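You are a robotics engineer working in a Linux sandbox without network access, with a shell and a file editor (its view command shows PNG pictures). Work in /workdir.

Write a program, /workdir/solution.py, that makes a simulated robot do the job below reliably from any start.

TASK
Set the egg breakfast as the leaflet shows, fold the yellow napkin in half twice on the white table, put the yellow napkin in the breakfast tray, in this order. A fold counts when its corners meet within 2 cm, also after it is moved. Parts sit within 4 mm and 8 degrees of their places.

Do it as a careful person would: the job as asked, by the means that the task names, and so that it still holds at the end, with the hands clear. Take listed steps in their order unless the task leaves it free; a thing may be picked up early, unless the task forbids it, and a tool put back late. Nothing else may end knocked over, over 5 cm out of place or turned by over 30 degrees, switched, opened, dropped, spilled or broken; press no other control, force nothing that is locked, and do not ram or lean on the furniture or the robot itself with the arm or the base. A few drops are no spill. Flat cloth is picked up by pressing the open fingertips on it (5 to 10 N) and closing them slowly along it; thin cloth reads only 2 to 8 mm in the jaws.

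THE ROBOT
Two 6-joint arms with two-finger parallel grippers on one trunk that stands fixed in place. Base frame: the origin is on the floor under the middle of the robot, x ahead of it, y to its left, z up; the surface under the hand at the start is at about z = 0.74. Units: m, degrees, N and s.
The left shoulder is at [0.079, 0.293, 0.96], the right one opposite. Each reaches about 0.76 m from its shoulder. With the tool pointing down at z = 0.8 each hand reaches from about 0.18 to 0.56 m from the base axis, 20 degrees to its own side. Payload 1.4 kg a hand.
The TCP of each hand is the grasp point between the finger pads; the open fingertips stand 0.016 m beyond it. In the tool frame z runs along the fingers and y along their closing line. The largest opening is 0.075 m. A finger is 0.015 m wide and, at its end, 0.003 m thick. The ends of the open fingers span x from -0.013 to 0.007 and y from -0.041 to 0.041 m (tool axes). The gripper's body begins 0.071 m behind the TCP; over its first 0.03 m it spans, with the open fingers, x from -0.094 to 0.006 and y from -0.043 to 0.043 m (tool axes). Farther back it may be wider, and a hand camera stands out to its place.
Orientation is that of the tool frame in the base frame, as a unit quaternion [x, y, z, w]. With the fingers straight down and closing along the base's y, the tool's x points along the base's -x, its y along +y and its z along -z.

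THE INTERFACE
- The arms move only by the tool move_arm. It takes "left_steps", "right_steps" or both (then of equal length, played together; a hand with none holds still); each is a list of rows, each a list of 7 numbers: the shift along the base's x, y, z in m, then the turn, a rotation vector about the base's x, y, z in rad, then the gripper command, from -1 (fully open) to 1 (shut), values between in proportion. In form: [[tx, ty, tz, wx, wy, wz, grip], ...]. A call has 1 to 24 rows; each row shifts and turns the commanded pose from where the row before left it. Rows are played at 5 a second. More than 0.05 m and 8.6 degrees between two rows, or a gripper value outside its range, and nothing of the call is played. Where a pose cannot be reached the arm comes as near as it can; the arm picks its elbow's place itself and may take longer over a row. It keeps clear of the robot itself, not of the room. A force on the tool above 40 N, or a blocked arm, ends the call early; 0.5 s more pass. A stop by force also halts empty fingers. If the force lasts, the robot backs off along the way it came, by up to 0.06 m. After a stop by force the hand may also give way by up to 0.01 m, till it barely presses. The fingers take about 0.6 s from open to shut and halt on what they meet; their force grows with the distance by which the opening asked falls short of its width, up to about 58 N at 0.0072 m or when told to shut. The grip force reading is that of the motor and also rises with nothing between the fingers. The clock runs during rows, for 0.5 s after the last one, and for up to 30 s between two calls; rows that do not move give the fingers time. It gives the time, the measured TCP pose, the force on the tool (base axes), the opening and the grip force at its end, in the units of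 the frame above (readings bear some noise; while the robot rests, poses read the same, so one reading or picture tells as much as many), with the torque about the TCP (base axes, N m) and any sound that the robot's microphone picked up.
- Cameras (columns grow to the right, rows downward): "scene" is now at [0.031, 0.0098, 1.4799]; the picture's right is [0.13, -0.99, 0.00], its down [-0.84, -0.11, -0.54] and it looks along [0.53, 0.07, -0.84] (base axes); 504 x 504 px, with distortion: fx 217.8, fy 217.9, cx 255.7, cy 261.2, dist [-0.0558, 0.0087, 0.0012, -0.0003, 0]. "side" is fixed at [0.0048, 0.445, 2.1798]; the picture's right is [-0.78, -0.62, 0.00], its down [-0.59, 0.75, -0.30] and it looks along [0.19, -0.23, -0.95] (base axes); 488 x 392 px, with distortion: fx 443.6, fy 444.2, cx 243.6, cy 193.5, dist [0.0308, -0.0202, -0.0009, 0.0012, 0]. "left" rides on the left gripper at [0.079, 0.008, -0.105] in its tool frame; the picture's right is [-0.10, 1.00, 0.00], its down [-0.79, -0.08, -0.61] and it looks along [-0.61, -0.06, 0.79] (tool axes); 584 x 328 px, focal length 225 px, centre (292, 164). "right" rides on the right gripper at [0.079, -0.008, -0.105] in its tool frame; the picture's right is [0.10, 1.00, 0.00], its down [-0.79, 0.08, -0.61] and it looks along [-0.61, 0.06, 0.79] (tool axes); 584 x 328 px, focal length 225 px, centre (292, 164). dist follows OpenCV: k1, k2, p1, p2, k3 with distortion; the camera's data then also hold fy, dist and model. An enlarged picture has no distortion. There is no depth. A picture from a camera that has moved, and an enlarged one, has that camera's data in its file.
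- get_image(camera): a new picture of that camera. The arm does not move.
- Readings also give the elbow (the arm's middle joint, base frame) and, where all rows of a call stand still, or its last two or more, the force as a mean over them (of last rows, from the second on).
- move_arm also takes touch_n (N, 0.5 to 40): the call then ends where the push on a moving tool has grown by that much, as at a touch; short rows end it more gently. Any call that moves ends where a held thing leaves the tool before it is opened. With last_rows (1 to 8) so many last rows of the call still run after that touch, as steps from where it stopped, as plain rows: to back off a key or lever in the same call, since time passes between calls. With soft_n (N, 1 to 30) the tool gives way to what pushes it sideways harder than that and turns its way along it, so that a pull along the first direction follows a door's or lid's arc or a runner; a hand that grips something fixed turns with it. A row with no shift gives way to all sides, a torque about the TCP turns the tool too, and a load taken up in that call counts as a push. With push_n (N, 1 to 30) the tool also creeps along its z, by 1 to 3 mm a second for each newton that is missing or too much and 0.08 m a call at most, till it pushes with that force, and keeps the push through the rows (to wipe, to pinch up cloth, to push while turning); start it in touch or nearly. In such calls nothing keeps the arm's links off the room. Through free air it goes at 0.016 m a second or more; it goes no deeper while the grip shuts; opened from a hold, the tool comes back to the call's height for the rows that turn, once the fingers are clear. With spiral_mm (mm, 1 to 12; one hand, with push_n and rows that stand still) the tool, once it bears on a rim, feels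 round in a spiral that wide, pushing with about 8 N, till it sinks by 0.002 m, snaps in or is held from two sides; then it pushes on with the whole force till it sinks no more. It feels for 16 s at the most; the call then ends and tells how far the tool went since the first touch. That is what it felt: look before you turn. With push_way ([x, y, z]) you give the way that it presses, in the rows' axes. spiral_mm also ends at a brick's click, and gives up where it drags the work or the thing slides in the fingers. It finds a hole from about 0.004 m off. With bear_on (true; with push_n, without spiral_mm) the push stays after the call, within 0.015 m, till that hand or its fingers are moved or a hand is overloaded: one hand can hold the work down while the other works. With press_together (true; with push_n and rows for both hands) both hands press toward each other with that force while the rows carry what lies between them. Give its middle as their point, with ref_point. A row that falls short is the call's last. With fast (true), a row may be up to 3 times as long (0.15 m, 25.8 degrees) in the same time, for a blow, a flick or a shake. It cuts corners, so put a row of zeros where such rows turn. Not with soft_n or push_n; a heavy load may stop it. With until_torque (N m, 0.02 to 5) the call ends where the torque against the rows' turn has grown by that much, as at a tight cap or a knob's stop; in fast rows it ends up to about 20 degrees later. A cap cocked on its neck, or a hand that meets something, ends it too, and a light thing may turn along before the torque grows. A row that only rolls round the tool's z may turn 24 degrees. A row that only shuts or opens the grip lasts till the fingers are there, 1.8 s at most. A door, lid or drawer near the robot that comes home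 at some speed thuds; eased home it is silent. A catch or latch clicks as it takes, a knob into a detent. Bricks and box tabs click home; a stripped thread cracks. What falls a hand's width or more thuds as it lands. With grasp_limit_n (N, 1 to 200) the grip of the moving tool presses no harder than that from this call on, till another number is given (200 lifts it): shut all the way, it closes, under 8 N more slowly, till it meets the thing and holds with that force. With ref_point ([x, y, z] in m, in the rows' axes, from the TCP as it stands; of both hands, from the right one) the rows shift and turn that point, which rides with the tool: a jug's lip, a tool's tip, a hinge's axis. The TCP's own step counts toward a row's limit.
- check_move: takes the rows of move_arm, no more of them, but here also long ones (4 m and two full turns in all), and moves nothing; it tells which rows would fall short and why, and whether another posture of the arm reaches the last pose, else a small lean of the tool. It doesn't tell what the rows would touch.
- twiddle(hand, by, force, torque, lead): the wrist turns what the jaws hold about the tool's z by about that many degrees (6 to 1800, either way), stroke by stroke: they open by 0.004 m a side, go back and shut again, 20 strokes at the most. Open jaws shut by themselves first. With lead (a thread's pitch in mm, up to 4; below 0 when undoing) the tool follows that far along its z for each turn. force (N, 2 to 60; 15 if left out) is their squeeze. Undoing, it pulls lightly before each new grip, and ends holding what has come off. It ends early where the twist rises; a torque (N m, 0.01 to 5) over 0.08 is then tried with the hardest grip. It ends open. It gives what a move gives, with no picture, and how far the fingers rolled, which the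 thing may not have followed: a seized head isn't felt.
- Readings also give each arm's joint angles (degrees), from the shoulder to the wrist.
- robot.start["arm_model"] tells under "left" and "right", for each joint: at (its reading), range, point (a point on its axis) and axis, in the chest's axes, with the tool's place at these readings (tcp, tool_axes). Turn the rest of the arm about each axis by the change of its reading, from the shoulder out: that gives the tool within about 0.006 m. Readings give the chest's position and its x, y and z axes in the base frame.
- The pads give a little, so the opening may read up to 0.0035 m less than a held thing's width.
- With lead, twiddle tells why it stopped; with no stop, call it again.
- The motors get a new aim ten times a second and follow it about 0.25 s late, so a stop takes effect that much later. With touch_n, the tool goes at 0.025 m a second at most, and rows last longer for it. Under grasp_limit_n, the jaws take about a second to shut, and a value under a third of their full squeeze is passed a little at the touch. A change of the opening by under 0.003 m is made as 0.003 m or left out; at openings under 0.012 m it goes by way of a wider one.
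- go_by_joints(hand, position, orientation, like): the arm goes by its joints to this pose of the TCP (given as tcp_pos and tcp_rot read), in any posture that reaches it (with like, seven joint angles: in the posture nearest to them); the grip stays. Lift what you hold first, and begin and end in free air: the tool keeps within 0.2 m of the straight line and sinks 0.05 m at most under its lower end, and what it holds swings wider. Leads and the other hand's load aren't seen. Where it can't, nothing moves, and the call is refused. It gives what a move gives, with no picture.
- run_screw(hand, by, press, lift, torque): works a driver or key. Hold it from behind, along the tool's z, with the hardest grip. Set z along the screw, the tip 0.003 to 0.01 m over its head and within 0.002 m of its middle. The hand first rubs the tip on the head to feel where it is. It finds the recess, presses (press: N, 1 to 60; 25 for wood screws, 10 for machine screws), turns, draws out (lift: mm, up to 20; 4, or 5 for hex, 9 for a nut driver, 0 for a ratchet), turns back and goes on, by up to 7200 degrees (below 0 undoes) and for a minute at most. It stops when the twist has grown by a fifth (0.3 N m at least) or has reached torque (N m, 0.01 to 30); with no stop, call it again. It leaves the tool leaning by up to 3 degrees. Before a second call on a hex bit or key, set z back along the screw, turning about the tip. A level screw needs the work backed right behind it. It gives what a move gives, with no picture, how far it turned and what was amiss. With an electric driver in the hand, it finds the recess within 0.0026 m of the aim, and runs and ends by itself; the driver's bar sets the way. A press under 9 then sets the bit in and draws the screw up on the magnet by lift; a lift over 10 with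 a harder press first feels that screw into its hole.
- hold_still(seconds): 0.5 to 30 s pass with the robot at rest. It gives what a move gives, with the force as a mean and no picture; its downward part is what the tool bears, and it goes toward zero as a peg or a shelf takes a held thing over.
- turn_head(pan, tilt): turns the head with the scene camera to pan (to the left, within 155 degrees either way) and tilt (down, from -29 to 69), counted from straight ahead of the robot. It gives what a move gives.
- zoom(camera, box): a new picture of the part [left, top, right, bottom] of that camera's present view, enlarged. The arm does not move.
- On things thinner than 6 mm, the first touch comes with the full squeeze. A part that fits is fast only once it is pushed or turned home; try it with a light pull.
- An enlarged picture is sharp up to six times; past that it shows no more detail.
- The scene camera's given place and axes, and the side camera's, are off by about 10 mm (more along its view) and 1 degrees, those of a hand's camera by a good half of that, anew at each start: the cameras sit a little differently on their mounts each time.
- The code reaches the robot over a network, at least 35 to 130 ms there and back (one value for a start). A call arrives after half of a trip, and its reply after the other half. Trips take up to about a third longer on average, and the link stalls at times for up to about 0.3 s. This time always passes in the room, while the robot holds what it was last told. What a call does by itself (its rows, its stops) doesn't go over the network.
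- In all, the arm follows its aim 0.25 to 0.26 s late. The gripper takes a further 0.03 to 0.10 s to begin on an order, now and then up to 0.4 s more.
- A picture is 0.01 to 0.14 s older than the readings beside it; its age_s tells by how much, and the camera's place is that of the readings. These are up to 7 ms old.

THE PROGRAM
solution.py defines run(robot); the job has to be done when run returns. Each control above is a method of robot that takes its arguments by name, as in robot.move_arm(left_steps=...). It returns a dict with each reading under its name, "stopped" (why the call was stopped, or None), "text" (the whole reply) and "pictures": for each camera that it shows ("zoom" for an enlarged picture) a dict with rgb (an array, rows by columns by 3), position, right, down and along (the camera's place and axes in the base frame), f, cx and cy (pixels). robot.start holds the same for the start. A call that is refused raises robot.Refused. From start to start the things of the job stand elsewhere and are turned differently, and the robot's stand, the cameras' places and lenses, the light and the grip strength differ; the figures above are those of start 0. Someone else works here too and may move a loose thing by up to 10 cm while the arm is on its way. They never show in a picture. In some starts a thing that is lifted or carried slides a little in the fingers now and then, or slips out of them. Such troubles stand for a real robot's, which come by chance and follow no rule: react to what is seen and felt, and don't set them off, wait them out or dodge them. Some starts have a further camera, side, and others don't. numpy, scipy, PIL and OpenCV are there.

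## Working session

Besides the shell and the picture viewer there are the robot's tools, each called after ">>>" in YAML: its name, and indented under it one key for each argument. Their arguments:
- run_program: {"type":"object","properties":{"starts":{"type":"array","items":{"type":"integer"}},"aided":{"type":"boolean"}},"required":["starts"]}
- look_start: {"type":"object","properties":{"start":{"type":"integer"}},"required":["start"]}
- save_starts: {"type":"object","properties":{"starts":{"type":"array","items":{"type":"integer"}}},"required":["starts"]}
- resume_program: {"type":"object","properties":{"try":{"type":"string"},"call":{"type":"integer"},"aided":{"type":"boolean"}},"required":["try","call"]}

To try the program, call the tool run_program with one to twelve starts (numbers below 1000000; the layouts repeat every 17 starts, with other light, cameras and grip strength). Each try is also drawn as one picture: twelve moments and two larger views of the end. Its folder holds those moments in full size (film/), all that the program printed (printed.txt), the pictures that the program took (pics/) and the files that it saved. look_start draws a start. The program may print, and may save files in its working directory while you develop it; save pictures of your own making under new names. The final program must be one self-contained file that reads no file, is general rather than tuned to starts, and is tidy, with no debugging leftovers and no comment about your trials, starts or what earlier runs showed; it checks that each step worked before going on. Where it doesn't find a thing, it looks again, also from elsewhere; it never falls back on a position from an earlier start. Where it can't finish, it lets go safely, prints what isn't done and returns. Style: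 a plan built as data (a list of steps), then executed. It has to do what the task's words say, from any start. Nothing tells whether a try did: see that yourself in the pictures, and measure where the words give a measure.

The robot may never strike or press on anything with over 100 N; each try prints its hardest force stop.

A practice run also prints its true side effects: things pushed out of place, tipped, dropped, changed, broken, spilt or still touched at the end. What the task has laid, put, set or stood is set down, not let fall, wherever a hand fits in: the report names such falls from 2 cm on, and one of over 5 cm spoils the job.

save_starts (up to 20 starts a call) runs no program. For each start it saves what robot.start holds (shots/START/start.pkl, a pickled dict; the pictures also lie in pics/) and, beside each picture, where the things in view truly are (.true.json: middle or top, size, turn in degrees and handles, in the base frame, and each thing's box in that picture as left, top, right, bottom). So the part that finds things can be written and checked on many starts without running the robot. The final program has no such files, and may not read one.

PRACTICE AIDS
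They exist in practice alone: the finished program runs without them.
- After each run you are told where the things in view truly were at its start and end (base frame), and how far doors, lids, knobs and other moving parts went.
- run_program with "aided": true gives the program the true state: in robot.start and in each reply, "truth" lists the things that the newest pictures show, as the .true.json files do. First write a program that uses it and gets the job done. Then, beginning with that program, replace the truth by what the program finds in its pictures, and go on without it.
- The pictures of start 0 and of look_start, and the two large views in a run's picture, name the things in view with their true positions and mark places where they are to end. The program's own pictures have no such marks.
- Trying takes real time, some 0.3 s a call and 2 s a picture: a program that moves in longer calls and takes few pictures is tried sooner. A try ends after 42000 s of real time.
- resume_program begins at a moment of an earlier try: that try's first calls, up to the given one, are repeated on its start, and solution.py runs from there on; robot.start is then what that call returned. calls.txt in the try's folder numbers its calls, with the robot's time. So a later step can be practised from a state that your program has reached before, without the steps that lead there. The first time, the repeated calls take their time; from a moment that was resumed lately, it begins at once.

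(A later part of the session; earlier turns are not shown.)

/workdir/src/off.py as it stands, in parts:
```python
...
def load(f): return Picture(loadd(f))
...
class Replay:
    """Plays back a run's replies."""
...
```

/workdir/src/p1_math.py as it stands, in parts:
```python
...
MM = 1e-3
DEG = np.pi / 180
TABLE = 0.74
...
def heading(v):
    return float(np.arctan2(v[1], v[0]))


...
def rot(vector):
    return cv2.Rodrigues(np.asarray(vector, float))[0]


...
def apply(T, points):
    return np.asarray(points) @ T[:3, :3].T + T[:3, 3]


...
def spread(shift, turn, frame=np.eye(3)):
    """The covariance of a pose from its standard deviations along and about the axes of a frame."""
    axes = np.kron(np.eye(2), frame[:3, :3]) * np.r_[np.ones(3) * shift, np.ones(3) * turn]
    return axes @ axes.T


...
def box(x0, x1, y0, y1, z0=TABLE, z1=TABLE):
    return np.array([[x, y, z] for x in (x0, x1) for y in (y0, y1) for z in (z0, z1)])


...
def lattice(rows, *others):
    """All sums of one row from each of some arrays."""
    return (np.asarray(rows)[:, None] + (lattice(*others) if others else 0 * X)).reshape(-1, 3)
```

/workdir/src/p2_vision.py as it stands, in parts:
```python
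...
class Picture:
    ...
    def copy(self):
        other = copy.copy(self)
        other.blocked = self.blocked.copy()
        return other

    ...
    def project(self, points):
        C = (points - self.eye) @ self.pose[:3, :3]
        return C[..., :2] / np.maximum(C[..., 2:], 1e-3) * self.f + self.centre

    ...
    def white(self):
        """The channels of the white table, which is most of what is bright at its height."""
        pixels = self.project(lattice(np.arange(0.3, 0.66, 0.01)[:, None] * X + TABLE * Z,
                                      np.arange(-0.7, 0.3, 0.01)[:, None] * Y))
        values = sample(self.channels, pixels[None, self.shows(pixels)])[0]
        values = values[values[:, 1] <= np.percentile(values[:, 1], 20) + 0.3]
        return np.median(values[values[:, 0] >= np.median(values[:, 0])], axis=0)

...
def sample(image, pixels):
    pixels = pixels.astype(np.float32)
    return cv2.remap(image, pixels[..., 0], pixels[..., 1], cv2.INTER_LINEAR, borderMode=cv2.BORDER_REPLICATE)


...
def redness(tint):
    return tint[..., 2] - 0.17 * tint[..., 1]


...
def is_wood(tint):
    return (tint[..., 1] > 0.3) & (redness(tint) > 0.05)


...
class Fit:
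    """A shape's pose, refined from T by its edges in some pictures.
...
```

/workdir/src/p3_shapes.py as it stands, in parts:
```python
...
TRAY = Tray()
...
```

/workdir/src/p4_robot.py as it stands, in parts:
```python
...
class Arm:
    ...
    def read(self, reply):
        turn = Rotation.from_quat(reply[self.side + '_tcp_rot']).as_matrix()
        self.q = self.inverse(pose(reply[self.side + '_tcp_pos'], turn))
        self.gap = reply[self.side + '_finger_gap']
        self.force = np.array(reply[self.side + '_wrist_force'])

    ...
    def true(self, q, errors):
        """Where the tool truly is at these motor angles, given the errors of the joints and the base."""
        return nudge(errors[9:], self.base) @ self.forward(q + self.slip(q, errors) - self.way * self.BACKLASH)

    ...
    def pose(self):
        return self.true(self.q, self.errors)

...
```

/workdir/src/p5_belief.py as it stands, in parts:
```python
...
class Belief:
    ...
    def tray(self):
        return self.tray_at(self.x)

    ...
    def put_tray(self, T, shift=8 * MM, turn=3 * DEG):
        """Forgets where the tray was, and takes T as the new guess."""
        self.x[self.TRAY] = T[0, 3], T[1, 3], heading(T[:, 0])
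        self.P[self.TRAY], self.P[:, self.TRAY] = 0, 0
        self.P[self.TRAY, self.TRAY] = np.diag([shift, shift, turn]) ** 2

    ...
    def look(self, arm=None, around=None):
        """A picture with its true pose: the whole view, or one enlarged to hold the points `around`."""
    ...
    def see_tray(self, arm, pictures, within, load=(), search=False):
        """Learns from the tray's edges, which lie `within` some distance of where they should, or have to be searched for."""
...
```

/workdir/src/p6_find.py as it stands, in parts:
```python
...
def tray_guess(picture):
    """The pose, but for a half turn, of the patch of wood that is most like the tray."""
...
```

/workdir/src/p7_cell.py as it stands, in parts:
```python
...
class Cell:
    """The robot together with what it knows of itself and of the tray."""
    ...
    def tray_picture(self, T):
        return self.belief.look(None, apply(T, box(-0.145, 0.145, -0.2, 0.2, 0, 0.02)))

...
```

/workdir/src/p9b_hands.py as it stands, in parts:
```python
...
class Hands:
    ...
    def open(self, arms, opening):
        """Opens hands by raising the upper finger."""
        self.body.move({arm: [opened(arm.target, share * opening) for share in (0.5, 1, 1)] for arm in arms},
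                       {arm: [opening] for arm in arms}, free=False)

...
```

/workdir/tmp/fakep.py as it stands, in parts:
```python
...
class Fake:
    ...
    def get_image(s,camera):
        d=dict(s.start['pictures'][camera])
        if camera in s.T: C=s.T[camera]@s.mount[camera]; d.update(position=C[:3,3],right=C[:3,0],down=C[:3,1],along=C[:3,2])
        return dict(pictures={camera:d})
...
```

```bash
cd /workdir && cat src/p7* src/x_spy.py src/e24.py src/dev.py build.sh
```

```text
# ---------------------------------------------------------------- the work cell

SAFE = TABLE + 0.14


class Thing:
    """A shape at a pose."""

    def __init__(self, shape, T):
        self.shape, self.pose = shape, T

    @property
    def middle(self):
        return apply(self.pose, self.shape.middle)

    @property
    def surface(self):
        return apply(self.pose, self.shape.surface)

    def distance(self, points):
        return self.shape.distance(apply(inv(self.pose), points))


class Cell:
    """The robot together with what it knows of itself and of the tray."""

    def __init__(self, robot):
        self.body = Body(robot)
        self.belief = Belief(self.body)
        self.backdrop, self.whites = Thing(Backdrop(), None), {}
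        self.things = [self.backdrop]
        self.near, self.left = 0.0, 1.0

    def clearance(self, arm, T, opening, without=(), touching=False, loaded=True, litter=0.0):
        """How far an arm with its tool at T stays from the tray, the things, and the table with `litter` that high on it.

        With `loaded`, what the hand holds counts too.  With `touching`, the fingers may touch the table and the tray's floor.
        """
        centres, radii = arm.spheres(T, opening)
        if arm.load and loaded:
            points = apply(T, arm.load.surface[::2])
            centres, radii = np.vstack([points, centres]), np.r_[np.zeros(len(points)), radii]
        wall, floor = TRAY.distances(apply(inv(self.belief.tray), centres))
        floor = np.minimum(floor, outside(centres, [self.near, -2, 0], [2, self.left, TABLE + litter]))
        if touching:
            floor[-2 * len(arm.FINGER):] = 1
        gaps = [wall, floor] + [thing.distance(centres) for thing in self.things
                                if thing.pose is not None and thing not in without]
        return float((np.min(gaps, axis=0) - radii).min())

    def apart(self, poses, opening=OPEN):
        """How far the arms stay from each other; one with no pose given stays where it is."""
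        (a, ra), (b, rb) = (arm.spheres(poses[arm] if arm in poses else arm.target, opening) for arm in self.body.arms)
        return float((np.linalg.norm(a[:, None] - b, axis=2) - ra[:, None] - rb).min())

    def travel(self, targets, openings=None, speed=0.18):
        """Swings tools to their targets, as high as it takes to pass all else."""
        paths = {}
        for arm, T in targets.items():
            if arm.margin(T) < 0:
                raise Trouble(f'the {arm.side} arm cannot reach there')

            def room(P):
                return min(self.clearance(arm, P, OPEN), arm.guard(P), self.apart({arm: P}))

            wanted = min(30 * MM, room(arm.target) - MM, room(T) - MM)
            options = [arm.sweep(T, speed, rise * DEG) for rise in (0, 6, 13, 22, 35)]
            paths[arm] = max(options, key=lambda path: min(wanted, *map(room, path)))
        return self.body.move(paths, openings and {arm: [opening] for arm, opening in openings.items()}, rest=1)

    def park(self, *arms):
        """Swings arms to the sides, out of the scene camera's view of the table."""
        rests = {arm: np.radians([72 * arm.sign, 14, 82, 80, 0, 0]) for arm in arms}
        away = {arm: arm.forward(q) for arm, q in rests.items() if np.abs(arm.q - q).max() > 10 * DEG}
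        if away:
            self.travel(away, speed=0.22)

    def find_tray(self):
        """Finds the tray anywhere on the table, with the head turned if need be."""
        belief = self.belief
        for pan in (None, 0, -25, 25):
            if pan is not None:
                self.body.turn_head(pan, 57)
            whole = belief.look(None, box(0.22, 0.72, -0.6, 0.45))
            self.whites['scene'], guess = whole.white(), tray_guess(whole)
            if guess is None:
                continue
            picture = self.tray_picture(guess)
            guess = Fit(TRAY, [picture], guess, spread(10 * MM, np.array([0.5, 0.5, 4]) * DEG), 12 * MM).pose
            both = [Fit(TRAY, [picture], guess @ pose(rotation=rot(turn * Z)), spread(2 * MM, DEG), 3 * MM)
                    for turn in (0, np.pi)]
            belief.put_tray(max(both, key=lambda fit: fit.support).pose, 20 * MM)
            if belief.see_tray(None, [picture], 8 * MM, search=True):
                self.backdrop.pose = pose(belief.tray[:3, 3] + (TRAY.HALF[1] + 5 * MM) * X)
                return
        raise Trouble('the breakfast tray is not to be seen')

    def tray_picture(self, T):
        return self.belief.look(None, apply(T, box(-0.145, 0.145, -0.2, 0.2, 0, 0.02)))

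    def tray_view(self, arm, turn, tilt, lean, distance):
        """A reachable pose, clear of the table, from which the hand's camera has the tray in view."""
        centre = self.belief.tray[:3, 3]
        outward = unit((centre - arm.base) * [1, 1, 0])
        R = pointing(heading(outward) + turn * DEG, tilt * DEG, lean * DEG)
        position = centre - R @ (arm.mount[:3, 3] + distance * unit([-0.35, 0, 1]))
        position[2] = max(position[2], SAFE)
        for back in np.arange(0, 0.4, 0.02):
            T = pose(position - back * outward, R)
            if arm.margin(T) > 4 * DEG:
                return T
        return None

    def calibrate(self, arm, views):
        body, belief, good = self.body, self.belief, 0
        for view in views:
            T = self.tray_view(arm, *view)
            if T is None:
                continue
            self.travel({arm: T})
            picture = belief.look(arm)
            self.whites.setdefault(arm.side, picture.white())
            belief.see_fingers(arm, picture)
            fit = belief.see_tray(arm, [picture], 15 * MM if good else 40 * MM, search=True)
            good += fit is not None
        return good
import sys, itertools
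VIEWS=[(0,10,0,.42),(35,10,-15,.38),(-30,25,10,.34)]
def corners(robot): return np.array(robot.truth['yellow napkin'][0]['own_corners'])
def I(v): return np.round(np.asarray(v)*1000).astype(int).tolist()
def offs(K):
    if max(norm(K[0]-K[i]) for i in (1,2,3))<.15: return f'{I(K[1:]-K[0])} max {max(I([norm(a-b) for a,b in itertools.combinations(K,2)]))}'
    return ' '.join(f'{i}-{j}:{I(K[i]-K[j])}' for i,j in ((3,0),(2,1)) if norm(K[i]-K[j])<.12)
def virtual(c):
    for (x,r),sh in zip(TRAY.RINGS,(CUP,SALT,PEPPER,CUP)):
        T=c.belief.tray@pose([x,TRAY.RING_Y,TRAY.FLOOR]); c.things.append(Thing(sh,T))
        if sh is CUP: c.things.append(Thing(BROWN_EGG,shifted(T,.019*Z)))
def watch(robot,c,F,hands=True):
    L,R=arms=c.body.arms; H=F.hands; robot.cloth=[]; look=c.belief.look; count={}
    if getattr(robot.__dict__.get('data'),'append',None) is None: robot.data=[]
    def keep(*k):
        p=look(*k)
        robot.data.append(dict(call=len(robot.log)-1,camera=p.pose,arms=[a.pose for a in arms],gaps=[a.gap for a in arms],K=corners(robot),x=c.belief.x.copy(),left=c.left)); return p
    c.belief.look=keep
    def state(): return ' '.join(f'{a.side[0].upper()}{I(fingertips(a.pose)-TABLE*Z)}g{mm(a.gap)}' for a in arms if abs(a.pose[1,3])<.62 and a.pose[0,3]>.24)
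    def shots(label,eyes=()):
        y=c.belief.tray[1,3]; c.belief.look(None,box(.2,.7,y+.08,y+.6) if 'tray' not in label or label[-1] in '01' else box(.25,.7,y-.2,y+.25)); K=corners(robot)
        robot.say('   ',label,I(K-TABLE*Z),offs(K),state())
        for a in eyes: c.belief.look(a)
    def caller(depth=2):
        f=sys._getframe(depth)
        while f.f_code.co_name in ('draw','h','drag','haul'): f=f.f_back
        n=f.f_code.co_name.replace('_',' '); count[n]=count.get(n,-1)+1; return f'{n} {count[n]}'
    def after(obj,name,fn):
        f=getattr(obj,name)
        def h(*a,**k):
            who=caller()  if name in ('glide','stroke') else None
            try: r=f(*a,**k)
            except Trouble as e: robot.say('TROUBLE',name,e); raise
            fn(who,r,*a,**k); return r
        setattr(obj,name,h)
    post=H.posture; whys=[]
    def posture(arm,point,wish,*a,**k):
        T=post(arm,point,wish,*a,**k); J=H.crowding(arm,T,**{n:v for n,v in k.items() if n in ('opening','others','room')})
        whys.append(f"{arm.side[0]}{(rotvec(wish.T@T[:3,:3])/DEG).round().astype(int).tolist()}".replace(' ','')+(f'J{J:.0f}' if J>1.5 else '')); return T
    H.posture=posture
    def flush():
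        odd=[w for w in whys if 'J' in w]; del whys[:]; return ' '.join(odd)
    def glided(who,r,keys,*a,**k):
        odd=flush()
        if odd: robot.say('      keys',odd)
        shots(who,list(keys[0]) if hands and k.get('rest') else ())
    after(H,'glide',glided)
    def stroked(who,r,arm,keys,*a): robot.say('stroke',I(fingertips(keys[0])[:2]),I((fingertips(keys[-1])-fingertips(keys[0]))[:2]),'did',I(r[:2]),flush()); shots(who)
    after(H,'stroke',stroked)
    feel=c.belief.feel
    def felt(arm,spot,n,o): p=fingertips(arm.pose); feel(arm,spot,n,o); robot.say('felt',n,mm(fingertips(arm.pose)-p))
    c.belief.feel=felt
    def near(P): K=corners(robot); return I((P-K[np.linalg.norm(K-P,axis=1).argmin()])[:2])
    after(F,'survey',lambda who,r,*a:robot.say('survey',I(np.linalg.norm(sides(r[1]),axis=1)),round(heading(sides(r[1])[1])/DEG),[near(P) for P in r[1]],'   seen',I(corners(robot)-TABLE*Z),offs(corners(robot))))
    after(F,'corner',lambda who,r,arm,n,*a:robot.say('corner',arm and arm.side,'HIDDEN' if r is n else '','moved',I((r-n)[:2]),'err',near(r)))
    after(F,'jutting',lambda who,r,n,*a:robot.say('jutting',I(r[0]),'over',I(r[1]-c.left),'moved',I((r-n)[:2]),'true',I(corners(robot)-[0,c.left,TABLE])))
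    after(F,'grip',lambda who,r,P,*a:(robot.say('grip',r,'hold',I(P-fingertips(L.pose)),flush()),shots('gripped',[L])))
    after(F,'straddle',lambda who,r,*a:(robot.say('straddle',I(r),I((corners(robot)[3]-fingertips(R.pose))@R.pose[:3,:3]),flush()),shots('both',[R])))
    after(F,'find_edges',lambda who,r:robot.say('edges',I(c.near-robot.truth['white table'][0]['top'][0]+.35),I(c.left-robot.truth['white table'][0]['top'][1]-.708),flush()))
    for n in ('present','take','bring','free','turn_packet'): after(F,n,lambda *a:None)
    see=Drape.see0=getattr(Drape,'see0',Drape.see_inset)
    def see_inset(s,arm): see(s,arm); robot.say('insets',I(list(s.insets.values())),'tail',I(s.tails[L]),'skew',round(s.skew))
    Drape.see_inset=see_inset
    mv=c.body.move
    def move(paths,*a,**k):
        r=mv(paths,*a,**k)
        for arm,p in paths.items():
            e=arm.pose[:3,3]-p[-1][:3,3]
            if norm(e)>12*MM and 'pushes' not in k and sys._getframe(1).f_code.co_name not in ('travel','stroke'): robot.say('  off',sys._getframe(1).f_code.co_name,arm.side,I(e))
        return r
    c.body.move=move; return shots
def start_cloth(robot):
    c=Cell(robot); F=Folder(c); L,R=c.body.arms; c.park(L,R); c.find_tray(); shots=watch(robot,c,F)
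    for a in (R,L): robot.say('calib',c.calibrate(a,VIEWS)); c.park(a)
    return c,F,shots
def cloth(robot,c,F,shots):
    F.free(); virtual(c); F.find_edges(); F.fold_once(); c.park(*c.body.arms); shots('FOLD 1'); F.fold_again(); c.park(*c.body.arms); shots('FOLD 2'); F.put_in_tray()
    try: F.check_tray()
    finally: shots('IN tray'); robot.say('bed',I(apply(inv(c.belief.tray),corners(robot))-TRAY.BED))
@recorded
def run(robot):
    n=[1,3,4,5,6,9,10,13,14,16,0,2,7,8,11,12,15].index(layout(robot))
    Folder.RELEASE=n%2; STRIP.tail=[28,36,45][n%3]*MM; robot.say('variant release',n%2,'tail',STRIP.tail)
    cloth(robot,*start_cloth(robot))

# ---- development only
import pickle, time, traceback, base64, zlib
np.set_printoptions(precision=2,suppress=True,linewidth=220,legacy='1.25')
def strip(r):
    return {a:(b if a!='pictures' else {c:{x:y for x,y in d.items() if x!='rgb'} for c,d in b.items()}) for a,b in r.items() if a!='text'}
class Recorder:
    def __init__(s,robot):
        s.robot=robot; s.start=robot.start; s.Refused=robot.Refused; s.log=[('start',{},strip(robot.start))]; s.truth={}; s.lines=[]; s.t=0; s.t0=time.time(); s.note(robot.start)
    def note(s,r):
        s.t=r.get('t',s.t)
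        if 'truth' in r:
            s.seen=r['truth']
            for n in {t['name'] for t in r['truth']}: s.truth[n]=[t for t in r['truth'] if t['name']==n]
    def __getattr__(s,name):
        def call(**k):
            r=getattr(s.robot,name)(**k); s.log.append((name,k,dict(strip(r),text=r.get('text','')[:3000]))); s.note(r)
            odd=[l for l in r.get('text','').split('\n') if l.strip() and not l.startswith(('t:','left_','right_','chest','head','truth','picture','zoom','scene','stops so far')) and 'joints allow' not in l]
            if odd and name not in ('zoom','get_image'): s.say('!!',name,' | '.join(odd)[:160])
            return r
        return call
    def say(s,*a): s.lines.append(f'[{len(s.log)-1} t={s.t:.0f} r={time.time()-s.t0:.0f}] '+' '.join(map(str,a)))
def recorded(fn):
    def run(robot):
        rec=Recorder(robot)
        try: fn(rec)
        except Trouble as e: rec.say("ENDED",e); print("ended:",e)
        except Exception: rec.say(traceback.format_exc()); print(traceback.format_exc()[-300:])
        finally: pickle.dump(rec.log,open('log.pkl','wb')); pickle.dump(rec.__dict__.get('data'),open('data.pkl','wb')); open('log.txt','w').write('\n'.join(rec.lines)+'\n')
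    return run
def mm(v): return np.round(np.asarray(v)*1000,1)
def true_pose(t): return pose([t['centre'][0],t['centre'][1],TABLE],rot(t['yaw']*DEG*Z))
SIG={0: [0.46, -0.02], 1: [0.444, -0.028], 2: [0.522, -0.155], 3: [0.502, -0.083], 4: [0.393, -0.063], 5: [0.479, -0.115], 6: [0.467, -0.162], 7: [0.455, -0.119], 8: [0.491, -0.028], 9: [0.526, -0.123], 10: [0.525, -0.217], 11: [0.406, -0.057], 12: [0.461, -0.113], 13: [0.41, -0.108], 14: [0.477, -0.071], 15: [0.404, -0.137], 16: [0.495, -0.242]}
def layout(robot):
    c=np.array(robot.truth['breakfast tray'][0]['centre'][:2]); return min(SIG,key=lambda i:norm(c-SIG[i]))
#!/bin/bash
cd /workdir
if [ -z "$1" ]; then cat src/p[0-9]*.py > solution.py; else cat src/p[0-9]*.py src/dev.py "$@" > solution.py; fi
python3 - <<'P'
import ast,collections
t=ast.parse(open('solution.py').read()); n=collections.Counter()
for s in t.body:
    if isinstance(s,(ast.FunctionDef,ast.ClassDef)): n[s.name]+=1
    elif isinstance(s,ast.Assign):
        for x in s.targets:
            for y in ast.walk(x):
                if isinstance(y,ast.Name) and isinstance(y.ctx,ast.Store): n[y.id]+=1
print('duplicates:',[k for k,v in n.items() if v>1])
P
wc -l solution.py
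```

```bash
cd /workdir && sed -E 's/^\[([0-9]+) t=[0-9]+ r=[0-9]+\]/\1/' runs/028_start125/log.txt | cut -c1-170; cat tmp/ft.py; cat tmp/v8.py
```

```text
0 variant release 0 tail 0.036000000000000004
21 calib 3
29 calib 3
31 survey [351, 358] 4 [[0, -1], [-1, -2], [0, -2], [1, -2]]    seen [[633, 11, 0], [608, 363, 0], [250, 334, 0], [274, -14, 0]] 
32 survey [351, 358] 4 [[0, -1], [-2, -2], [0, -2], [1, -2]]    seen [[633, 11, 0], [608, 363, 0], [250, 334, 0], [274, -14, 0]] 
35 felt [0. 1. 0.] [ 0.  -3.2 -0. ]
36 edges 0 1 
38 survey [351, 358] 4 [[0, -1], [-1, -2], [0, -2], [2, -2]]    seen [[633, 11, 0], [608, 363, 0], [250, 334, 0], [274, -14, 0]] 
41 felt [0. 0. 1.] [0.  0.1 1.6]
43 stroke [479, 188] [91, 8] did [82, 6] 
44     bring 0 [[693, 3, 0], [701, 362, 0], [341, 364, 0], [335, 10, 0]]  L[558, 194, 53]g0.0
46 survey [356, 357] -1 [[0, 0], [-3, -2], [1, -1], [2, -2]]    seen [[693, 3, 0], [701, 362, 0], [341, 364, 0], [335, 10, 0]] 
50 felt [0. 0. 1.] [-0.2  0.   3.1]
52 stroke [401, 310] [0, 32] did [1, 32] 
53     present 0 [[677, 14, 0], [705, 372, 0], [346, 398, -6], [318, 41, 0]]  L[406, 344, 62]g0.0
55 jutting 342 over 32 moved [-1, 4] true [[677, -355, 0], [705, 3, 0], [346, 29, -7], [318, -328, 0]]
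59 felt [0. 0. 1.] [ 0. -0.  1.]
61 stroke [401, 349] [0, -8] did [0, -7] 
62     present 1 [[678, 14, 0], [703, 372, 0], [344, 393, -4], [318, 41, 0]]  L[399, 340, 58]g0.0
64 jutting 341 over 27 moved [0, 3] true [[678, -355, 0], [703, 3, 0], [344, 24, -4], [318, -328, 0]]
68 grip True hold [-22, 19, -10] 
69     gripped [[677, 15, 0], [701, 373, 0], [347, 392, 17], [318, 40, 0]]  L[363, 378, 10]g1.7
71 corner None  moved [-17, -4] err [1, -2]
74     raise hem 0 [[678, 24, 0], [567, 344, 2], [471, 169, 284], [318, 38, 2]]  L[484, 160, 268]g1.7
76 corner None  moved [2, 0] err [4, -1]
81 straddle 37 [37, -9, -20] 
82     both [[657, 13, 0], [569, 338, 1], [471, 168, 285], [321, 47, 2]]  L[485, 159, 269]g1.7 R[343, 79, 19]g1.7
85     hang 0 [[325, -11, 26], [311, 341, 28], [282, 326, 374], [277, -14, 346]]  L[300, 320, 359]g1.7 R[299, 22, 357]g1.7
88 insets [18, 37] tail 23 skew 1
90     fold 0 [[379, -26, 1], [372, 326, 0], [551, 335, 196], [540, -15, 170]]  L[560, 320, 179]g1.7 R[558, 21, 178]g1.7
91 corner None  moved [8, -12] err [1, 0]
92 corner None  moved [16, -11] err [2, -1]
94     fold 1 [[376, -26, 1], [374, 326, 0], [402, 325, 83], [408, -24, 66]] 3-0:[32, 2, 65] 2-1:[28, -1, 83] L[415, 309, 72]g1.7 R[425, 13, 73]g1.7
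97 corner left  moved [0, 0] err [-1, 0]
98 corner right  moved [-4, 3] err [0, 2]
100     fold 2 [[376, -26, 2], [374, 326, 0], [395, 328, 49], [390, -22, 37]] 3-0:[14, 4, 35] 2-1:[21, 2, 49] L[410, 312, 41]g1.7 R[408, 15, 43]g1.7
104     fold 3 [[376, -25, 0], [375, 328, 0], [389, 328, 21], [386, -21, 13]] 3-0:[10, 4, 13] 2-1:[14, 0, 21] L[405, 312, 13]g1.7 R[403, 16, 16]g1.7
109     release 0 [[378, -27, 0], [375, 328, 0], [389, 328, 21], [378, -19, 1]] 3-0:[0, 8, 1] 2-1:[14, 0, 21] L[405, 313, 13]g1.7 R[363, 12, 76]g17.7
112     release 1 [[378, -27, 0], [374, 328, 0], [374, 329, 2], [378, -20, 1]] 3-0:[0, 7, 1] 2-1:[0, 1, 2] L[379, 341, 80]g17.7 R[363, 13, 78]g17.7
115     FOLD 1 [[378, -27, 0], [374, 328, 0], [374, 329, 2], [378, -20, 1]] 3-0:[0, 7, 1] 2-1:[0, 1, 2] 
116 survey [359, 160] 1 [[160, 0], [160, 5], [0, 1], [0, -1]]    seen [[378, -27, 0], [374, 328, 0], [374, 329, 2], [378, -20, 1]] 3-0:[0, 7, 1] 2-1:[0, 1, 2]
121 felt [0. 0. 1.] [-0.   0.   1.5]
123 stroke [430, 281] [0, 69] did [0, 70] 
124     present 2 [[376, 44, 0], [374, 396, -11], [372, 399, -4], [377, 51, 1]] 3-0:[1, 7, 1] 2-1:[-2, 3, 7] L[427, 348, 61]g0.0
126 jutting 375 over 35 moved [1, 4] true [[376, -325, 0], [374, 27, -11], [372, 30, -4], [377, -318, 1]]
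131 felt [0. 0. 1.] [0.  0.  0.6]
133 stroke [431, 355] [0, -9] did [0, -8] 
134     present 3 [[376, 42, 0], [374, 392, -5], [373, 398, -1], [378, 46, 1]] 3-0:[2, 4, 1] 2-1:[-1, 6, 4] L[431, 351, 63]g0.0
136 jutting 374 over 32 moved [-1, 4] true [[376, -327, 0], [374, 23, -5], [373, 29, -1], [378, -323, 1]]
140 grip True hold [-36, 24, -11] 
141     gripped [[378, 45, 0], [377, 389, 19], [367, 395, 24], [379, 50, 1]] 3-0:[1, 5, 1] 2-1:[-10, 6, 5] L[410, 377, 11]g1.7
143 corner None  moved [-1, 1] err [-1, -1]
146     fold again 0 [[379, 44, 0], [377, 75, 76], [370, 65, 77], [383, 45, 1]] [[-2, 31, 76], [-9, 21, 77], [4, 1, 1]] max 82 L[411, 85, 76]g1.7
148 corner left  moved [12, -6] err [5, -6]
150     fold again 1 [[379, 43, 0], [388, 54, 41], [383, 43, 43], [382, 44, 1]] [[9, 11, 41], [4, 0, 43], [3, 1, 1]] max 43 L[422, 64, 42]g1.7
153     fold again 2 [[381, 42, 0], [390, 52, 22], [385, 41, 24], [381, 43, 1]] [[9, 10, 22], [4, -1, 24], [0, 1, 1]] max 26 L[425, 61, 25]g1.7
157     fold again 3 [[379, 40, 0], [390, 46, 22], [384, 35, 24], [379, 41, 1]] [[11, 6, 22], [5, -5, 24], [0, 1, 1]] max 25 L[407, 20, 75]g13.9
160     FOLD 2 [[379, 40, 0], [390, 46, 22], [384, 35, 24], [379, 41, 1]] [[11, 6, 22], [5, -5, 24], [0, 1, 1]] max 25 
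161 survey [181, 167] 93 [[158, 170], [-40, 154], [-4, -3], [148, -1]]    seen [[379, 40, 0], [390, 46, 22], [384, 35, 24], [379, 41, 1]] [[11, 6, 22], [5, -5, 24], [0, 1
166 felt [0. 0. 1.] [-0.  -0.  -0.1]
169 stroke [453, 125] [0, 0] did [-6, 12] 
170     twirl 0 [[350, 175, 0], [364, 178, 23], [346, 171, 19], [351, 175, 1]] [[14, 3, 23], [-4, -4, 19], [1, 0, 1]] max 27 L[449, 137, 66]g59.8
173 survey [172, 171] 20 [[200, -105], [140, 66], [-2, 2], [51, -150]]    seen [[350, 175, 0], [364, 178, 23], [346, 171, 19], [351, 175, 1]] [[14, 3, 23], [-4, -4, 19], 
178 felt [0. 0. 1.] [-0.  -0.  -0.1]
180 stroke [454, 129] [0, 0] did [-3, 5] 
181     twirl 1 [[393, 232, 0], [406, 226, 20], [386, 233, 16], [392, 232, 1]] [[13, -6, 20], [-7, 1, 16], [-1, 0, 1]] max 25 L[455, 134, 68]g59.8
183 survey [173, 170] -13 [[100, -197], [152, -19], [-1, 2], [-44, -153]]    seen [[393, 232, 0], [406, 226, 20], [386, 233, 16], [392, 232, 1]] [[13, -6, 20], [-7, 1, 16
187 felt [0. 0. 1.] [-0.2  0.   1.8]
189 stroke [422, 174] [0, 174] did [-1, 175] 
190     present 4 [[391, 402, -14], [404, 399, 23], [384, 408, 14], [391, 402, -13]] [[13, -3, 37], [-7, 6, 28], [0, 0, 1]] max 39 L[421, 351, 67]g0.0
192 TROUBLE jutting the napkin's hem is not to be seen
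192 TROUBLE present the napkin's hem is not to be seen
194 survey [172, 169] -12 [[98, -194], [152, -15], [3, -5], [-49, -147]]    seen [[391, 402, -14], [404, 399, 23], [384, 408, 14], [390, 402, -13]] [[13, -3, 37], [-7, 6,
196 TROUBLE jutting the napkin's hem is not to be seen
196 TROUBLE present the napkin's hem is not to be seen
198 survey [171, 169] -11 [[99, -193], [152, -15], [3, -5], [-49, -147]]    seen [[391, 402, -14], [404, 399, 23], [384, 408, 14], [390, 402, -13]] [[13, -3, 37], [-7, 6,
200 TROUBLE jutting the napkin's hem is not to be seen
200 TROUBLE present the napkin's hem is not to be seen
200 TROUBLE take the napkin cannot be gripped
# scene fits of all recorded starts
exec(open('src/off.py').read())
for d in sorted(glob.glob('runs/02[5-8]_start*')):
    r=Replay(d); c=Cell(r); L,R=c.body.arms; B=c.belief; true=[t for t in r.start['truth'] if t['name']=='breakfast tray'][0]
    zs=[k for k,l in enumerate(r.log) if l[0]=='zoom'][:2]; r.k=zs[0]-1; got=[]; see=B.see_tray
    def st(*a,**k): got.append(see(*a,**k)); return got[-1]
    B.see_tray=st; t=time.time()
    try: c.find_tray()
    except Replay.End as e: print(d,e); continue
    print(d[5:].replace('start',''),f'{got[-1].support:.2f}',(B.x[2]*1000).round(),end=' | ')
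import sys; sys.argv.append('x')
exec(open('tmp/v6.py').read())
def tri(rays):
    A=sum(np.eye(3)-np.outer(d,d) for e,d in rays); b=sum((np.eye(3)-np.outer(d,d))@e for e,d in rays); return np.linalg.solve(A,b)
for run,starts,labs in (('023',STARTS,('over','nearly','placed')),('028',(120,122,125),('fold again 0','fold again 1','fold again 2'))):
  for s in starts:
    r=CRun(run,s); r.w=whites(r); K=lambda k:r.D[k]['K']; out=[]; rays=[]
    for lab in labs:
        k=r.calls(lab+r' \[\[')[-1]; k=r.after(k,'left'); T=K(k); B=T[[0,3]][np.argmin(T[[0,3],:2].sum(1))]; p=r.pic(k)
        try:
            o=outline(r,k,B[2]-TABLE); c=o.corner(B,(-X,-Y),.035); rays.append((p.eye,unit(c-p.eye))); out+=[I((c-B)[:2])]
        except Trouble: out+=['X']
    tips=fingertips(r.D[k]['arms'][0])
    print(s,*out,'tri',I(tri(rays[:2])-B) if len(rays)>1 else '', 'tips z',I(tips[2]-TABLE),'held z',I(T[1:3,2]-TABLE),'eye',I(p.eye-B))
```

```bash
cd /workdir && python3 tmp/v8.py 2>&1 | tail -16; cat src/p6* | head -45; python3 - <<'P'
import pickle
L=pickle.load(open('runs/028_start125/log.pkl','rb'))
for k,l in enumerate(L[:12]): print(k,l[0],{a:b for a,b in l[1].items() if 'steps' not in a})
P
```

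```text
34 [-7, 0] [-9, 1] [4, -9] tri [-9, 4, 2] tips z 18 held z [34, 11] eye [-71, -25, 46]
35 [-4, 1] [-4, 2] [3, 3] tri [-10, 5, 7] tips z 20 held z [12, 5] eye [-84, -15, 52]
36 [-1, -7] [3, -7] [6, -8] tri [-7, -2, 11] tips z 23 held z [11, 1] eye [-67, -1, 44]
37 [-8, -2] [-9, -1] [-4, -1] tri [-3, 2, -8] tips z 22 held z [26, 10] eye [-73, -16, 39]
38 [2, -1] [8, 0] [3, 5] tri [-8, 1, 2] tips z 24 held z [18, 17] eye [-81, -19, 49]
39 [6, -12] [10, -13] [20, -2] tri [-7, -4, 17] tips z 22 held z [28, 17] eye [-65, -10, 34]
40 [-9, -5] [-2, -5] [1, 1] tri [-5, -4, 5] tips z 25 held z [16, 0] eye [-77, -13, 52]
43 [-7, -4] [-1, -3] [2, -3] tri [-7, -4, 4] tips z 22 held z [3, 4] eye [-68, 2, 45]
44 [3, -6] [9, -4] [14, -6] tri [-7, -3, 12] tips z 20 held z [40, 33] eye [-82, 2, 53]
47 [0, -9] [7, -8] [15, -9] tri [-8, -5, 11] tips z 20 held z [39, 2] eye [-76, 4, 47]
48 X [-22, -23] [-26, -21] tri [-16, -26, -8] tips z 14 held z [28, 6] eye [-84, 2, 43]
50 [6, -6] [14, -6] [10, -4] tri [-5, -2, 13] tips z 25 held z [10, 6] eye [-81, 3, 47]
120 [15, -2] [21, -2] X tri [2, 10, 8] tips z 19 held z [21, 23] eye [-103, 17, 37]
122 [9, -4] [15, -6] X tri [5, -2, 10] tips z 15 held z [22, 17] eye [-92, 23, 30]
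125 [12, -6] [17, -3] X tri [-2, -1, 9] tips z 25 held z [22, 24] eye [-101, 2, 40]

# ---------------------------------------------------------------- finding things anywhere in a picture

def tray_guess(picture):
    """The pose, but for a half turn, of the patch of wood that is most like the tray."""
    cell = 4 * MM
    xs, ys = np.arange(0.1, 0.9, cell), np.arange(-0.7, 0.7, cell)
    pixels = picture.project(lattice(xs[:, None] * X + (TABLE + 0.01) * Z, ys[:, None] * Y)).reshape(len(xs), -1, 2)
    wood = (is_wood(sample(picture.channels, pixels) - picture.white()) & picture.shows(pixels)).astype(np.float32)
    steps = np.arange(-60, 61)[:, None] * cell
    offsets, found = lattice(steps * X, steps * Y), []
    for turn in np.arange(0, np.pi, 4 * DEG):
        out = (np.abs(offsets @ rot(turn * Z))[:, :2] - TRAY.HALF).max(1).reshape(len(steps), -1)
        stencil = (out < 0) / (out < 0).sum() - (np.abs(out - 0.012) < 0.012) / (np.abs(out - 0.012) < 0.012).sum()
        _, score, _, (j, i) = cv2.minMaxLoc(cv2.filter2D(wood, -1, stencil, borderType=cv2.BORDER_CONSTANT))
        found.append((score, xs[i], ys[j], turn))
    score, x, y, turn = max(found)
    return pose([x, y, TABLE], rot(turn * Z)) if score > 0.4 else None


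def colour_share(picture, white, shape, T, shifts=np.zeros((1, 3))):
    """How much of a shape's side has its colour, for each of some shifts."""
    pixels = picture.project(apply(T, shape.core(apply(inv(T), picture.eye))) + shifts[:, None])
    shown = picture.shows(pixels)
    return (shape.colour(sample(picture.channels, pixels) - white) & shown).sum(1) / np.maximum(shown.sum(1), 5)


def upright(T):
    return T[2, 2] > 0.99


def resting_doubt(shape, T, shift=3 * MM):
    """How far from a stance a thing may rest."""
    return spread(shift, (np.array([0.8, 0.8, 4]) if upright(T) else 12) * DEG)


def scan(picture, white, shape, nearest):
    """Scored fits of a shape at its likeliest places on the table, from x = nearest on."""
    grain, tile = 3 * MM, 0.12
    steps = np.arange(-tile / 2, tile / 2, grain)[:, None]
    shifts = lattice(steps * X, steps * Y)
    busy = cv2.blur(np.minimum(any_edge(np.hypot(*picture.slopes(1))), 4), (21, 21))
    peaks = []
    for centre in lattice(np.arange(nearest + tile / 2, 0.8, tile)[:, None] * X, np.arange(-0.84, 0.5, tile)[:, None] * Y):
        centre = centre + (TABLE + 3 * MM) * Z
0 start {}
1 move_arm {}
2 zoom {'camera': 'scene', 'box': [75, 81, 442, 448]}
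3 zoom {'camera': 'scene', 'box': [223, 158, 357, 291]}
4 turn_head {'pan': 0, 'tilt': 57}
5 get_image {'camera': 'scene'}
6 zoom {'camera': 'scene', 'box': [93, 92, 473, 473]}
7 zoom {'camera': 'scene', 'box': [253, 188, 383, 318]}
8 turn_head {'pan': -25, 'tilt': 57}
9 get_image {'camera': 'scene'}
10 zoom {'camera': 'scene', 'box': [31, 135, 389, 493]}
11 zoom {'camera': 'scene', 'box': [165, 178, 304, 318]}
```

```bash
cd /workdir && cat > tmp/ft2.py <<'E'
exec(open('src/off.py').read())
d='runs/028_start125'
for k0 in (1,5,9):
    r=Replay(d); c=Cell(r); B=c.belief; true=[t for t in r.start['truth'] if t['name']=='breakfast tray'][0]
    if k0>1:
        r.k=k0-1; c.body.lenses['scene']=r.get_image(camera='scene')['pictures']['scene']
    r.k=k0
    whole=B.look(None,box(0.22,0.72,-0.6,0.45)); g=tray_guess(whole); print('true',true['centre'],true['yaw'],'guess',g[:2,3],heading(g[:,0])/DEG)
    p=c.tray_picture(g)
    f=Fit(TRAY,[p],g,spread(10*MM,np.array([.5,.5,4])*DEG),12*MM); print(' fit',f.pose[:3,3],heading(f.pose[:,0])/DEG,f.support)
    both=[Fit(TRAY,[p],f.pose@pose(rotation=rot(t*Z)),spread(2*MM,DEG),3*MM) for t in (0,np.pi)]; print(' both',[round(b.support,2) for b in both])
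    for T in both:
        B=Cell(r).belief if 0 else B
        x,P=B.x.copy(),B.P.copy()
        B.put_tray(T.pose,20*MM); fit=B.see_tray(None,[p],8*MM,search=True); print('  ->',fit and round(fit.support,2),B.x[:6]*1000,B.tray[:2,3])
        B.x,B.P=x,P
E
python3 tmp/ft2.py; grep -n "def seek" -A28 src/p2_vision.py src/p3_shapes.py | cut -d- -f3- | head -40
```

```text
true [0.467, -0.162, 0.751] -89.0 guess [ 0.56 -0.2 ] 0.0
 fit [ 0.56 -0.2   0.73] 1.0072894673093815 0.2618954693927471
 both [0.27, 0.27]
  -> None [0. 0. 0. 0. 0. 0.] [ 0.56 -0.2 ]
  -> None [0. 0. 0. 0. 0. 0.] [ 0.56 -0.2 ]
true [0.467, -0.162, 0.751] -89.0 guess [ 0.55 -0.19] 0.0
 fit [ 0.55 -0.2   0.73] 1.048874897078818 0.2461273136960314
 both [0.25, 0.26]
  -> None [0. 0. 0. 0. 0. 0.] [ 0.55 -0.2 ]
  -> None [0. 0. 0. 0. 0. 0.] [ 0.55 -0.2 ]
true [0.467, -0.162, 0.751] -89.0 guess [ 0.56 -0.2 ] 0.0
 fit [ 0.56 -0.2   0.73] 1.131915912021734 0.26514110254418777
 both [0.27, 0.28]
  -> None [0. 0. 0. 0. 0. 0.] [ 0.56 -0.2 ]
  -> 0.3 [-1.04  3.5  23.18 10.56 -7.21  1.9 ] [ 0.56 -0.21]
src/p2_vision.py:244:def seek(picture, shape, T, doubt, pivot, reach, ways=(X, Y), turns=np.zeros((1, 3))):
    """Fits a shape from the best of some poses round T: turned about the pivot, and shifted by up to the reach."""
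    grain = max(reach / 8, 1.5 / picture.scale(pivot))
    steps = np.arange(-int(reach / grain), int(reach / grain) + 1)[:, None] * grain
    shifts, starts, scores = lattice(*(steps * way for way in ways)), [], []
    for turn in turns:
        motions = np.c_[shifts, np.tile(turn, (len(shifts), 1))]
        strain = (motions @ np.linalg.inv(doubt) * motions).sum(1)
        scores.append(match(picture, shape, nudge(np.r_[0, 0, 0, turn], pivot) @ T, shifts, grain) - strain / 300)
        starts.append(motions)
    return Fit(shape, [picture], T, doubt, 2 * grain, pivot, np.vstack(starts)[np.argmax(scores)])


def likelier(fitted, usual, unusual):
    """The fit for the usual case, unless it is poor and the fit for the unusual one is clearly better."""
    fit = fitted(usual)
    if fit.support > 0.78:
        return fit
    other = fitted(unusual)
    return other if other.support > fit.support + 0.1 else fit
```

```bash
cd /workdir && ls runs/028_start125/pics | head -20; python3 - <<'P'
import cv2,glob,numpy as np,pickle
fs=sorted(glob.glob('runs/028_start125/pics/*.png'))
fs=[f for f in fs if 'zoom' in f or 'scene' in f][:9]
ims=[cv2.resize(cv2.imread(f),(400,400)) for f in fs]
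print(fs)
while len(ims)%3: ims.append(ims[0]*0)
cv2.imwrite('tmp/m.png',np.vstack([np.hstack(ims[i:i+3]) for i in range(0,len(ims),3)]))
L=pickle.load(open('runs/028_start125/log.pkl','rb'))
for k,l in enumerate(L[:24]):
    t=[t for t in l[2].get('truth',[]) if t['name']=='breakfast tray']
    print(k,l[0],t and (t[0]['centre'],t[0]['yaw']))
P
```

```text
000_left.json
000_left.png
000_right.json
000_right.png
000_scene.json
000_scene.png
000_side.json
000_side.png
003_zoom.json
003_zoom.png
004_zoom.json
004_zoom.png
006_scene.json
006_scene.png
007_zoom.json
007_zoom.png
008_zoom.json
008_zoom.png
010_scene.json
010_scene.png
['runs/028_start125/pics/000_scene.png', 'runs/028_start125/pics/003_zoom.png', 'runs/028_start125/pics/004_zoom.png', 'runs/028_start125/pics/006_scene.png', 'runs/028_start125/pics/007_zoom.png', 'runs/028_start125/pics/008_zoom.png', 'runs/028_start125/pics/010_scene.png', 'runs/028_start125/pics/011_zoom.png', 'runs/028_start125/pics/012_zoom.png']
0 start ([0.467, -0.162, 0.751], -89.0)
1 move_arm ([0.467, -0.162, 0.751], -89.0)
2 zoom ([0.467, -0.162, 0.751], -89.0)
3 zoom ([0.467, -0.162, 0.751], -89.0)
4 turn_head ([0.467, -0.162, 0.751], -89.0)
5 get_image ([0.467, -0.162, 0.751], -89.0)
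6 zoom ([0.467, -0.162, 0.751], -89.0)
7 zoom ([0.467, -0.162, 0.751], -89.0)
8 turn_head ([0.467, -0.162, 0.751], -89.0)
9 get_image ([0.467, -0.162, 0.751], -89.0)
10 zoom ([0.467, -0.162, 0.751], -89.0)
11 zoom ([0.467, -0.162, 0.751], -89.0)
12 turn_head ([0.467, -0.162, 0.751], -89.0)
13 get_image ([0.467, -0.162, 0.751], -89.0)
14 zoom ([0.467, -0.162, 0.751], -89.0)
15 zoom ([0.467, -0.162, 0.751], -89.0)
16 move_arm ([0.467, -0.162, 0.751], -89.0)
17 get_image ([0.467, -0.162, 0.751], -89.0)
18 move_arm ([0.467, -0.162, 0.751], -89.0)
19 get_image ([0.467, -0.162, 0.751], -89.0)
20 move_arm ([0.467, -0.162, 0.751], -89.0)
21 get_image ([0.467, -0.162, 0.751], -89.0)
22 move_arm ([0.467, -0.162, 0.751], -89.0)
23 move_arm ([0.467, -0.162, 0.751], -89.0)
```

View /workdir/tmp/m.png

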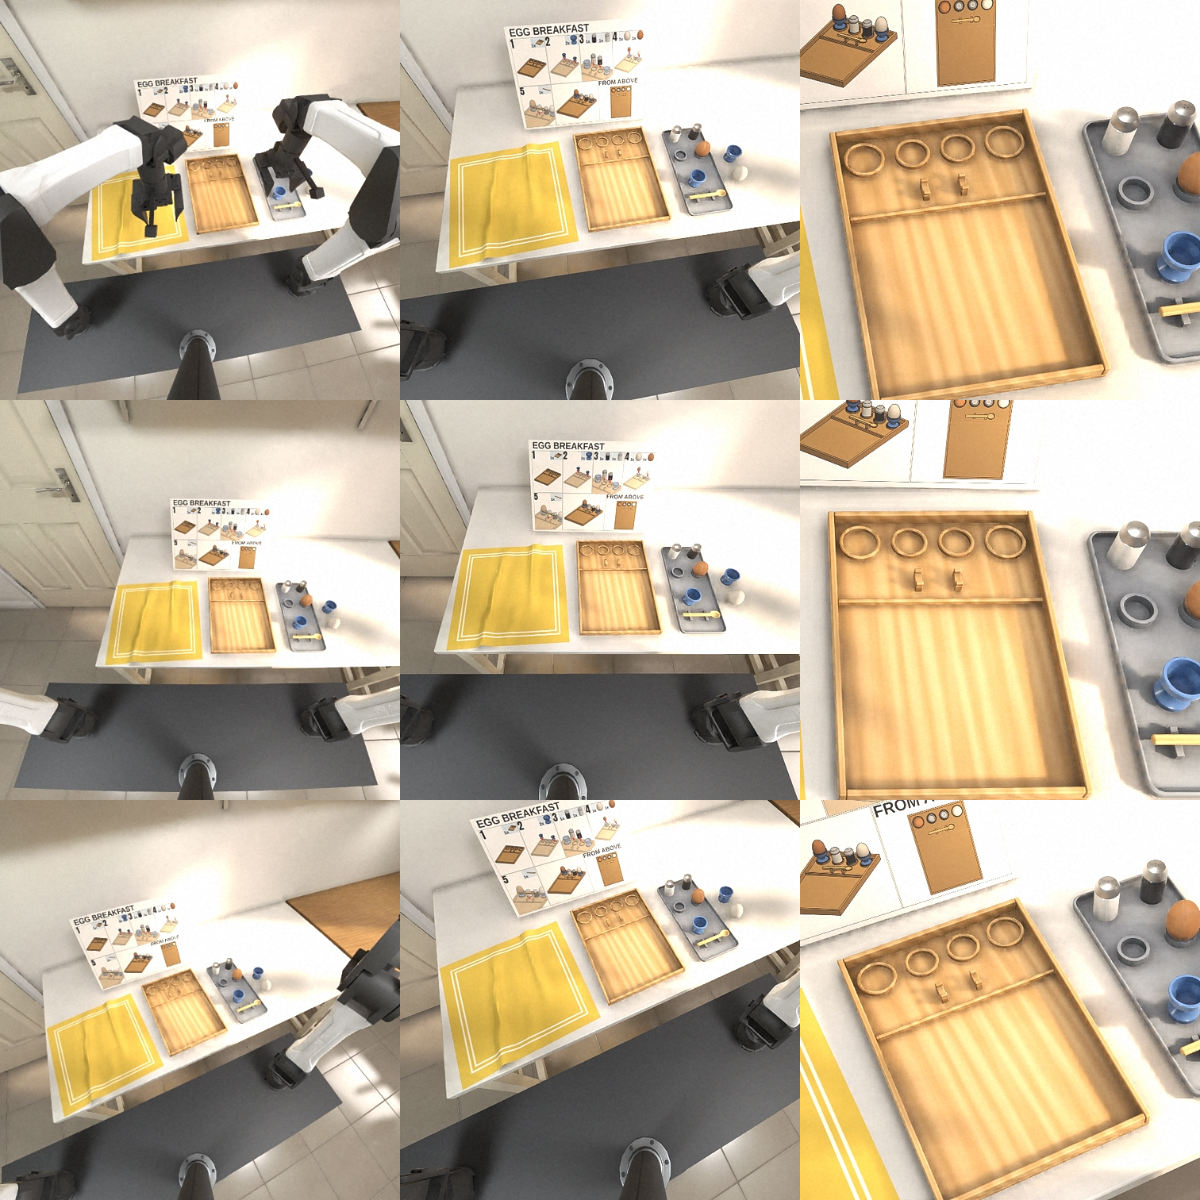

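```bash
cd /workdir && grep -n "def is_wood" -A6 src/*.py | head -12; grep -n "def redness" -A4 src/p*.py; grep -n "def white" -A12 src/p2*.py; grep -n "channels" src/p2*.py | head -5; cat > tmp/ft3.py <<'E'
exec(open('src/off.py').read())
ims=[]
for d in sorted(glob.glob('runs/02[5-8]_start*')):
    r=Replay(d); c=Cell(r); B=c.belief; true=[t for t in r.start['truth'] if t['name']=='breakfast tray'][0]
    r.k=[k for k,l in enumerate(r.log) if l[0]=='zoom'][0]-1
    p=B.look(None,box(0.22,0.72,-0.6,0.45)); w=p.white()
    T=pose([*true['centre'][:2],TABLE],rot(true['yaw']*DEG*Z))
    pts=apply(T,lattice(np.linspace(-.09,.09,20)[:,None]*X,np.linspace(-.14,.14,20)[:,None]*Y))
    t=sample(p.channels,p.project(pts)[None])[0]-w
    print(d[5:].replace('start',''),f'{is_wood(t).mean():.2f}','L',np.percentile(t[:,0],[10,90]),'y',np.percentile(t[:,1],[10,90]),'red',np.percentile(redness(t),[10,90]),'r/y',np.percentile(t[:,2]/t[:,1],[10,90]))
E
python3 tmp/ft3.py | sort -k2 | sed -n '1,12p;44,48p'
```

```text
src/p2_vision.py:133:def is_wood(tint):
src/p2_vision.py-134-    return (tint[..., 1] > 0.3) & (redness(tint) > 0.05)
src/p2_vision.py-135-
src/p2_vision.py-136-
src/p2_vision.py-137-def is_dark(tint):
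src/p2_vision.py-138-    return (np.abs(tint[..., 1] - 0.15) < 0.45) & (tint[..., 0] < -0.9)
src/p2_vision.py-139-
src/p2_vision.py:117:def redness(tint):
src/p2_vision.py-118-    return tint[..., 2] - 0.17 * tint[..., 1]
src/p2_vision.py-119-
src/p2_vision.py-120-
src/p2_vision.py-121-def is_blue(tint):
56:    def white(self):
57-        """The channels of the white table, which is most of what is bright at its height."""
58-        pixels = self.project(lattice(np.arange(0.3, 0.66, 0.01)[:, None] * X + TABLE * Z,
59-                                      np.arange(-0.7, 0.3, 0.01)[:, None] * Y))
60-        values = sample(self.channels, pixels[None, self.shows(pixels)])[0]
61-        values = values[values[:, 1] <= np.percentile(values[:, 1], 20) + 0.3]
62-        return np.median(values[values[:, 0] >= np.median(values[:, 0])], axis=0)
63-
64-    def shows(self, pixels, border=3):
65-        inside = ((pixels > border) & (pixels < self.size - 1 - border)).all(-1)
66-        at = np.clip(pixels, 0, self.size - 1).astype(int)
67-        return inside & (self.blocked[at[..., 1], at[..., 0]] == 0)
68-
5:    """An undistorted picture.  Its channels are log brightness, log red/blue and log red/green."""
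13:        self.channels = np.dstack([log.mean(2), log[..., 0] - log[..., 2], log[..., 0] - log[..., 1]])
49:        """The steps of the channels to the right and downwards, at a scale of so many pixels."""
52:            smooth = cv2.GaussianBlur(self.channels, (0, 0), np.sqrt(blur ** 2 - 0.49))
57:        """The channels of the white table, which is most of what is bright at its height."""
028_125 0.62 L [-0.45 -0.14] y [0.37 0.62] red [-0.    0.14] r/y [0.16 0.41]
028_128 1.00 L [-0.41 -0.16] y [0.44 0.53] red [0.09 0.11] r/y [0.37 0.39]
026_98 1.00 L [-0.43 -0.23] y [0.47 0.55] red [0.09 0.12] r/y [0.35 0.4 ]
025_82 1.00 L [-0.44 -0.19] y [0.45 0.53] red [0.09 0.12] r/y [0.36 0.41]
025_76 1.00 L [-0.44 -0.21] y [0.45 0.54] red [0.09 0.11] r/y [0.36 0.39]
025_83 1.00 L [-0.44 -0.24] y [0.44 0.52] red [0.09 0.11] r/y [0.37 0.39]
027_111 1.00 L [-0.45 -0.18] y [0.46 0.54] red [0.09 0.12] r/y [0.36 0.39]
025_78 1.00 L [-0.46 -0.19] y [0.44 0.53] red [0.09 0.11] r/y [0.37 0.39]
025_81 1.00 L [-0.46 -0.2 ] y [0.45 0.53] red [0.09 0.11] r/y [0.37 0.4 ]
025_70 1.00 L [-0.46 -0.21] y [0.47 0.55] red [0.09 0.11] r/y [0.36 0.38]
026_95 1.00 L [-0.47 -0.18] y [0.46 0.56] red [0.09 0.12] r/y [0.36 0.39]
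028_122 1.00 L [-0.47 -0.2 ] y [0.45 0.52] red [0.09 0.12] r/y [0.37 0.4 ]
027_110 1.00 L [-0.62 -0.28] y [0.51 0.59] red [0.11 0.13] r/y [0.37 0.41]
028_129 1.00 L [-0.67 -0.26] y [0.47 0.59] red [0.09 0.13] r/y [0.36 0.4 ]
027_107 1.00 L [-0.67 -0.46] y [0.52 0.62] red [0.11 0.14] r/y [0.38 0.41]
027_103 1.00 L [-0.71 -0.34] y [0.46 0.56] red [0.1  0.13] r/y [0.37 0.41]
027_118 1.00 L [-0.72 -0.38] y [0.5  0.61] red [0.1  0.14] r/y [0.36 0.42]
```

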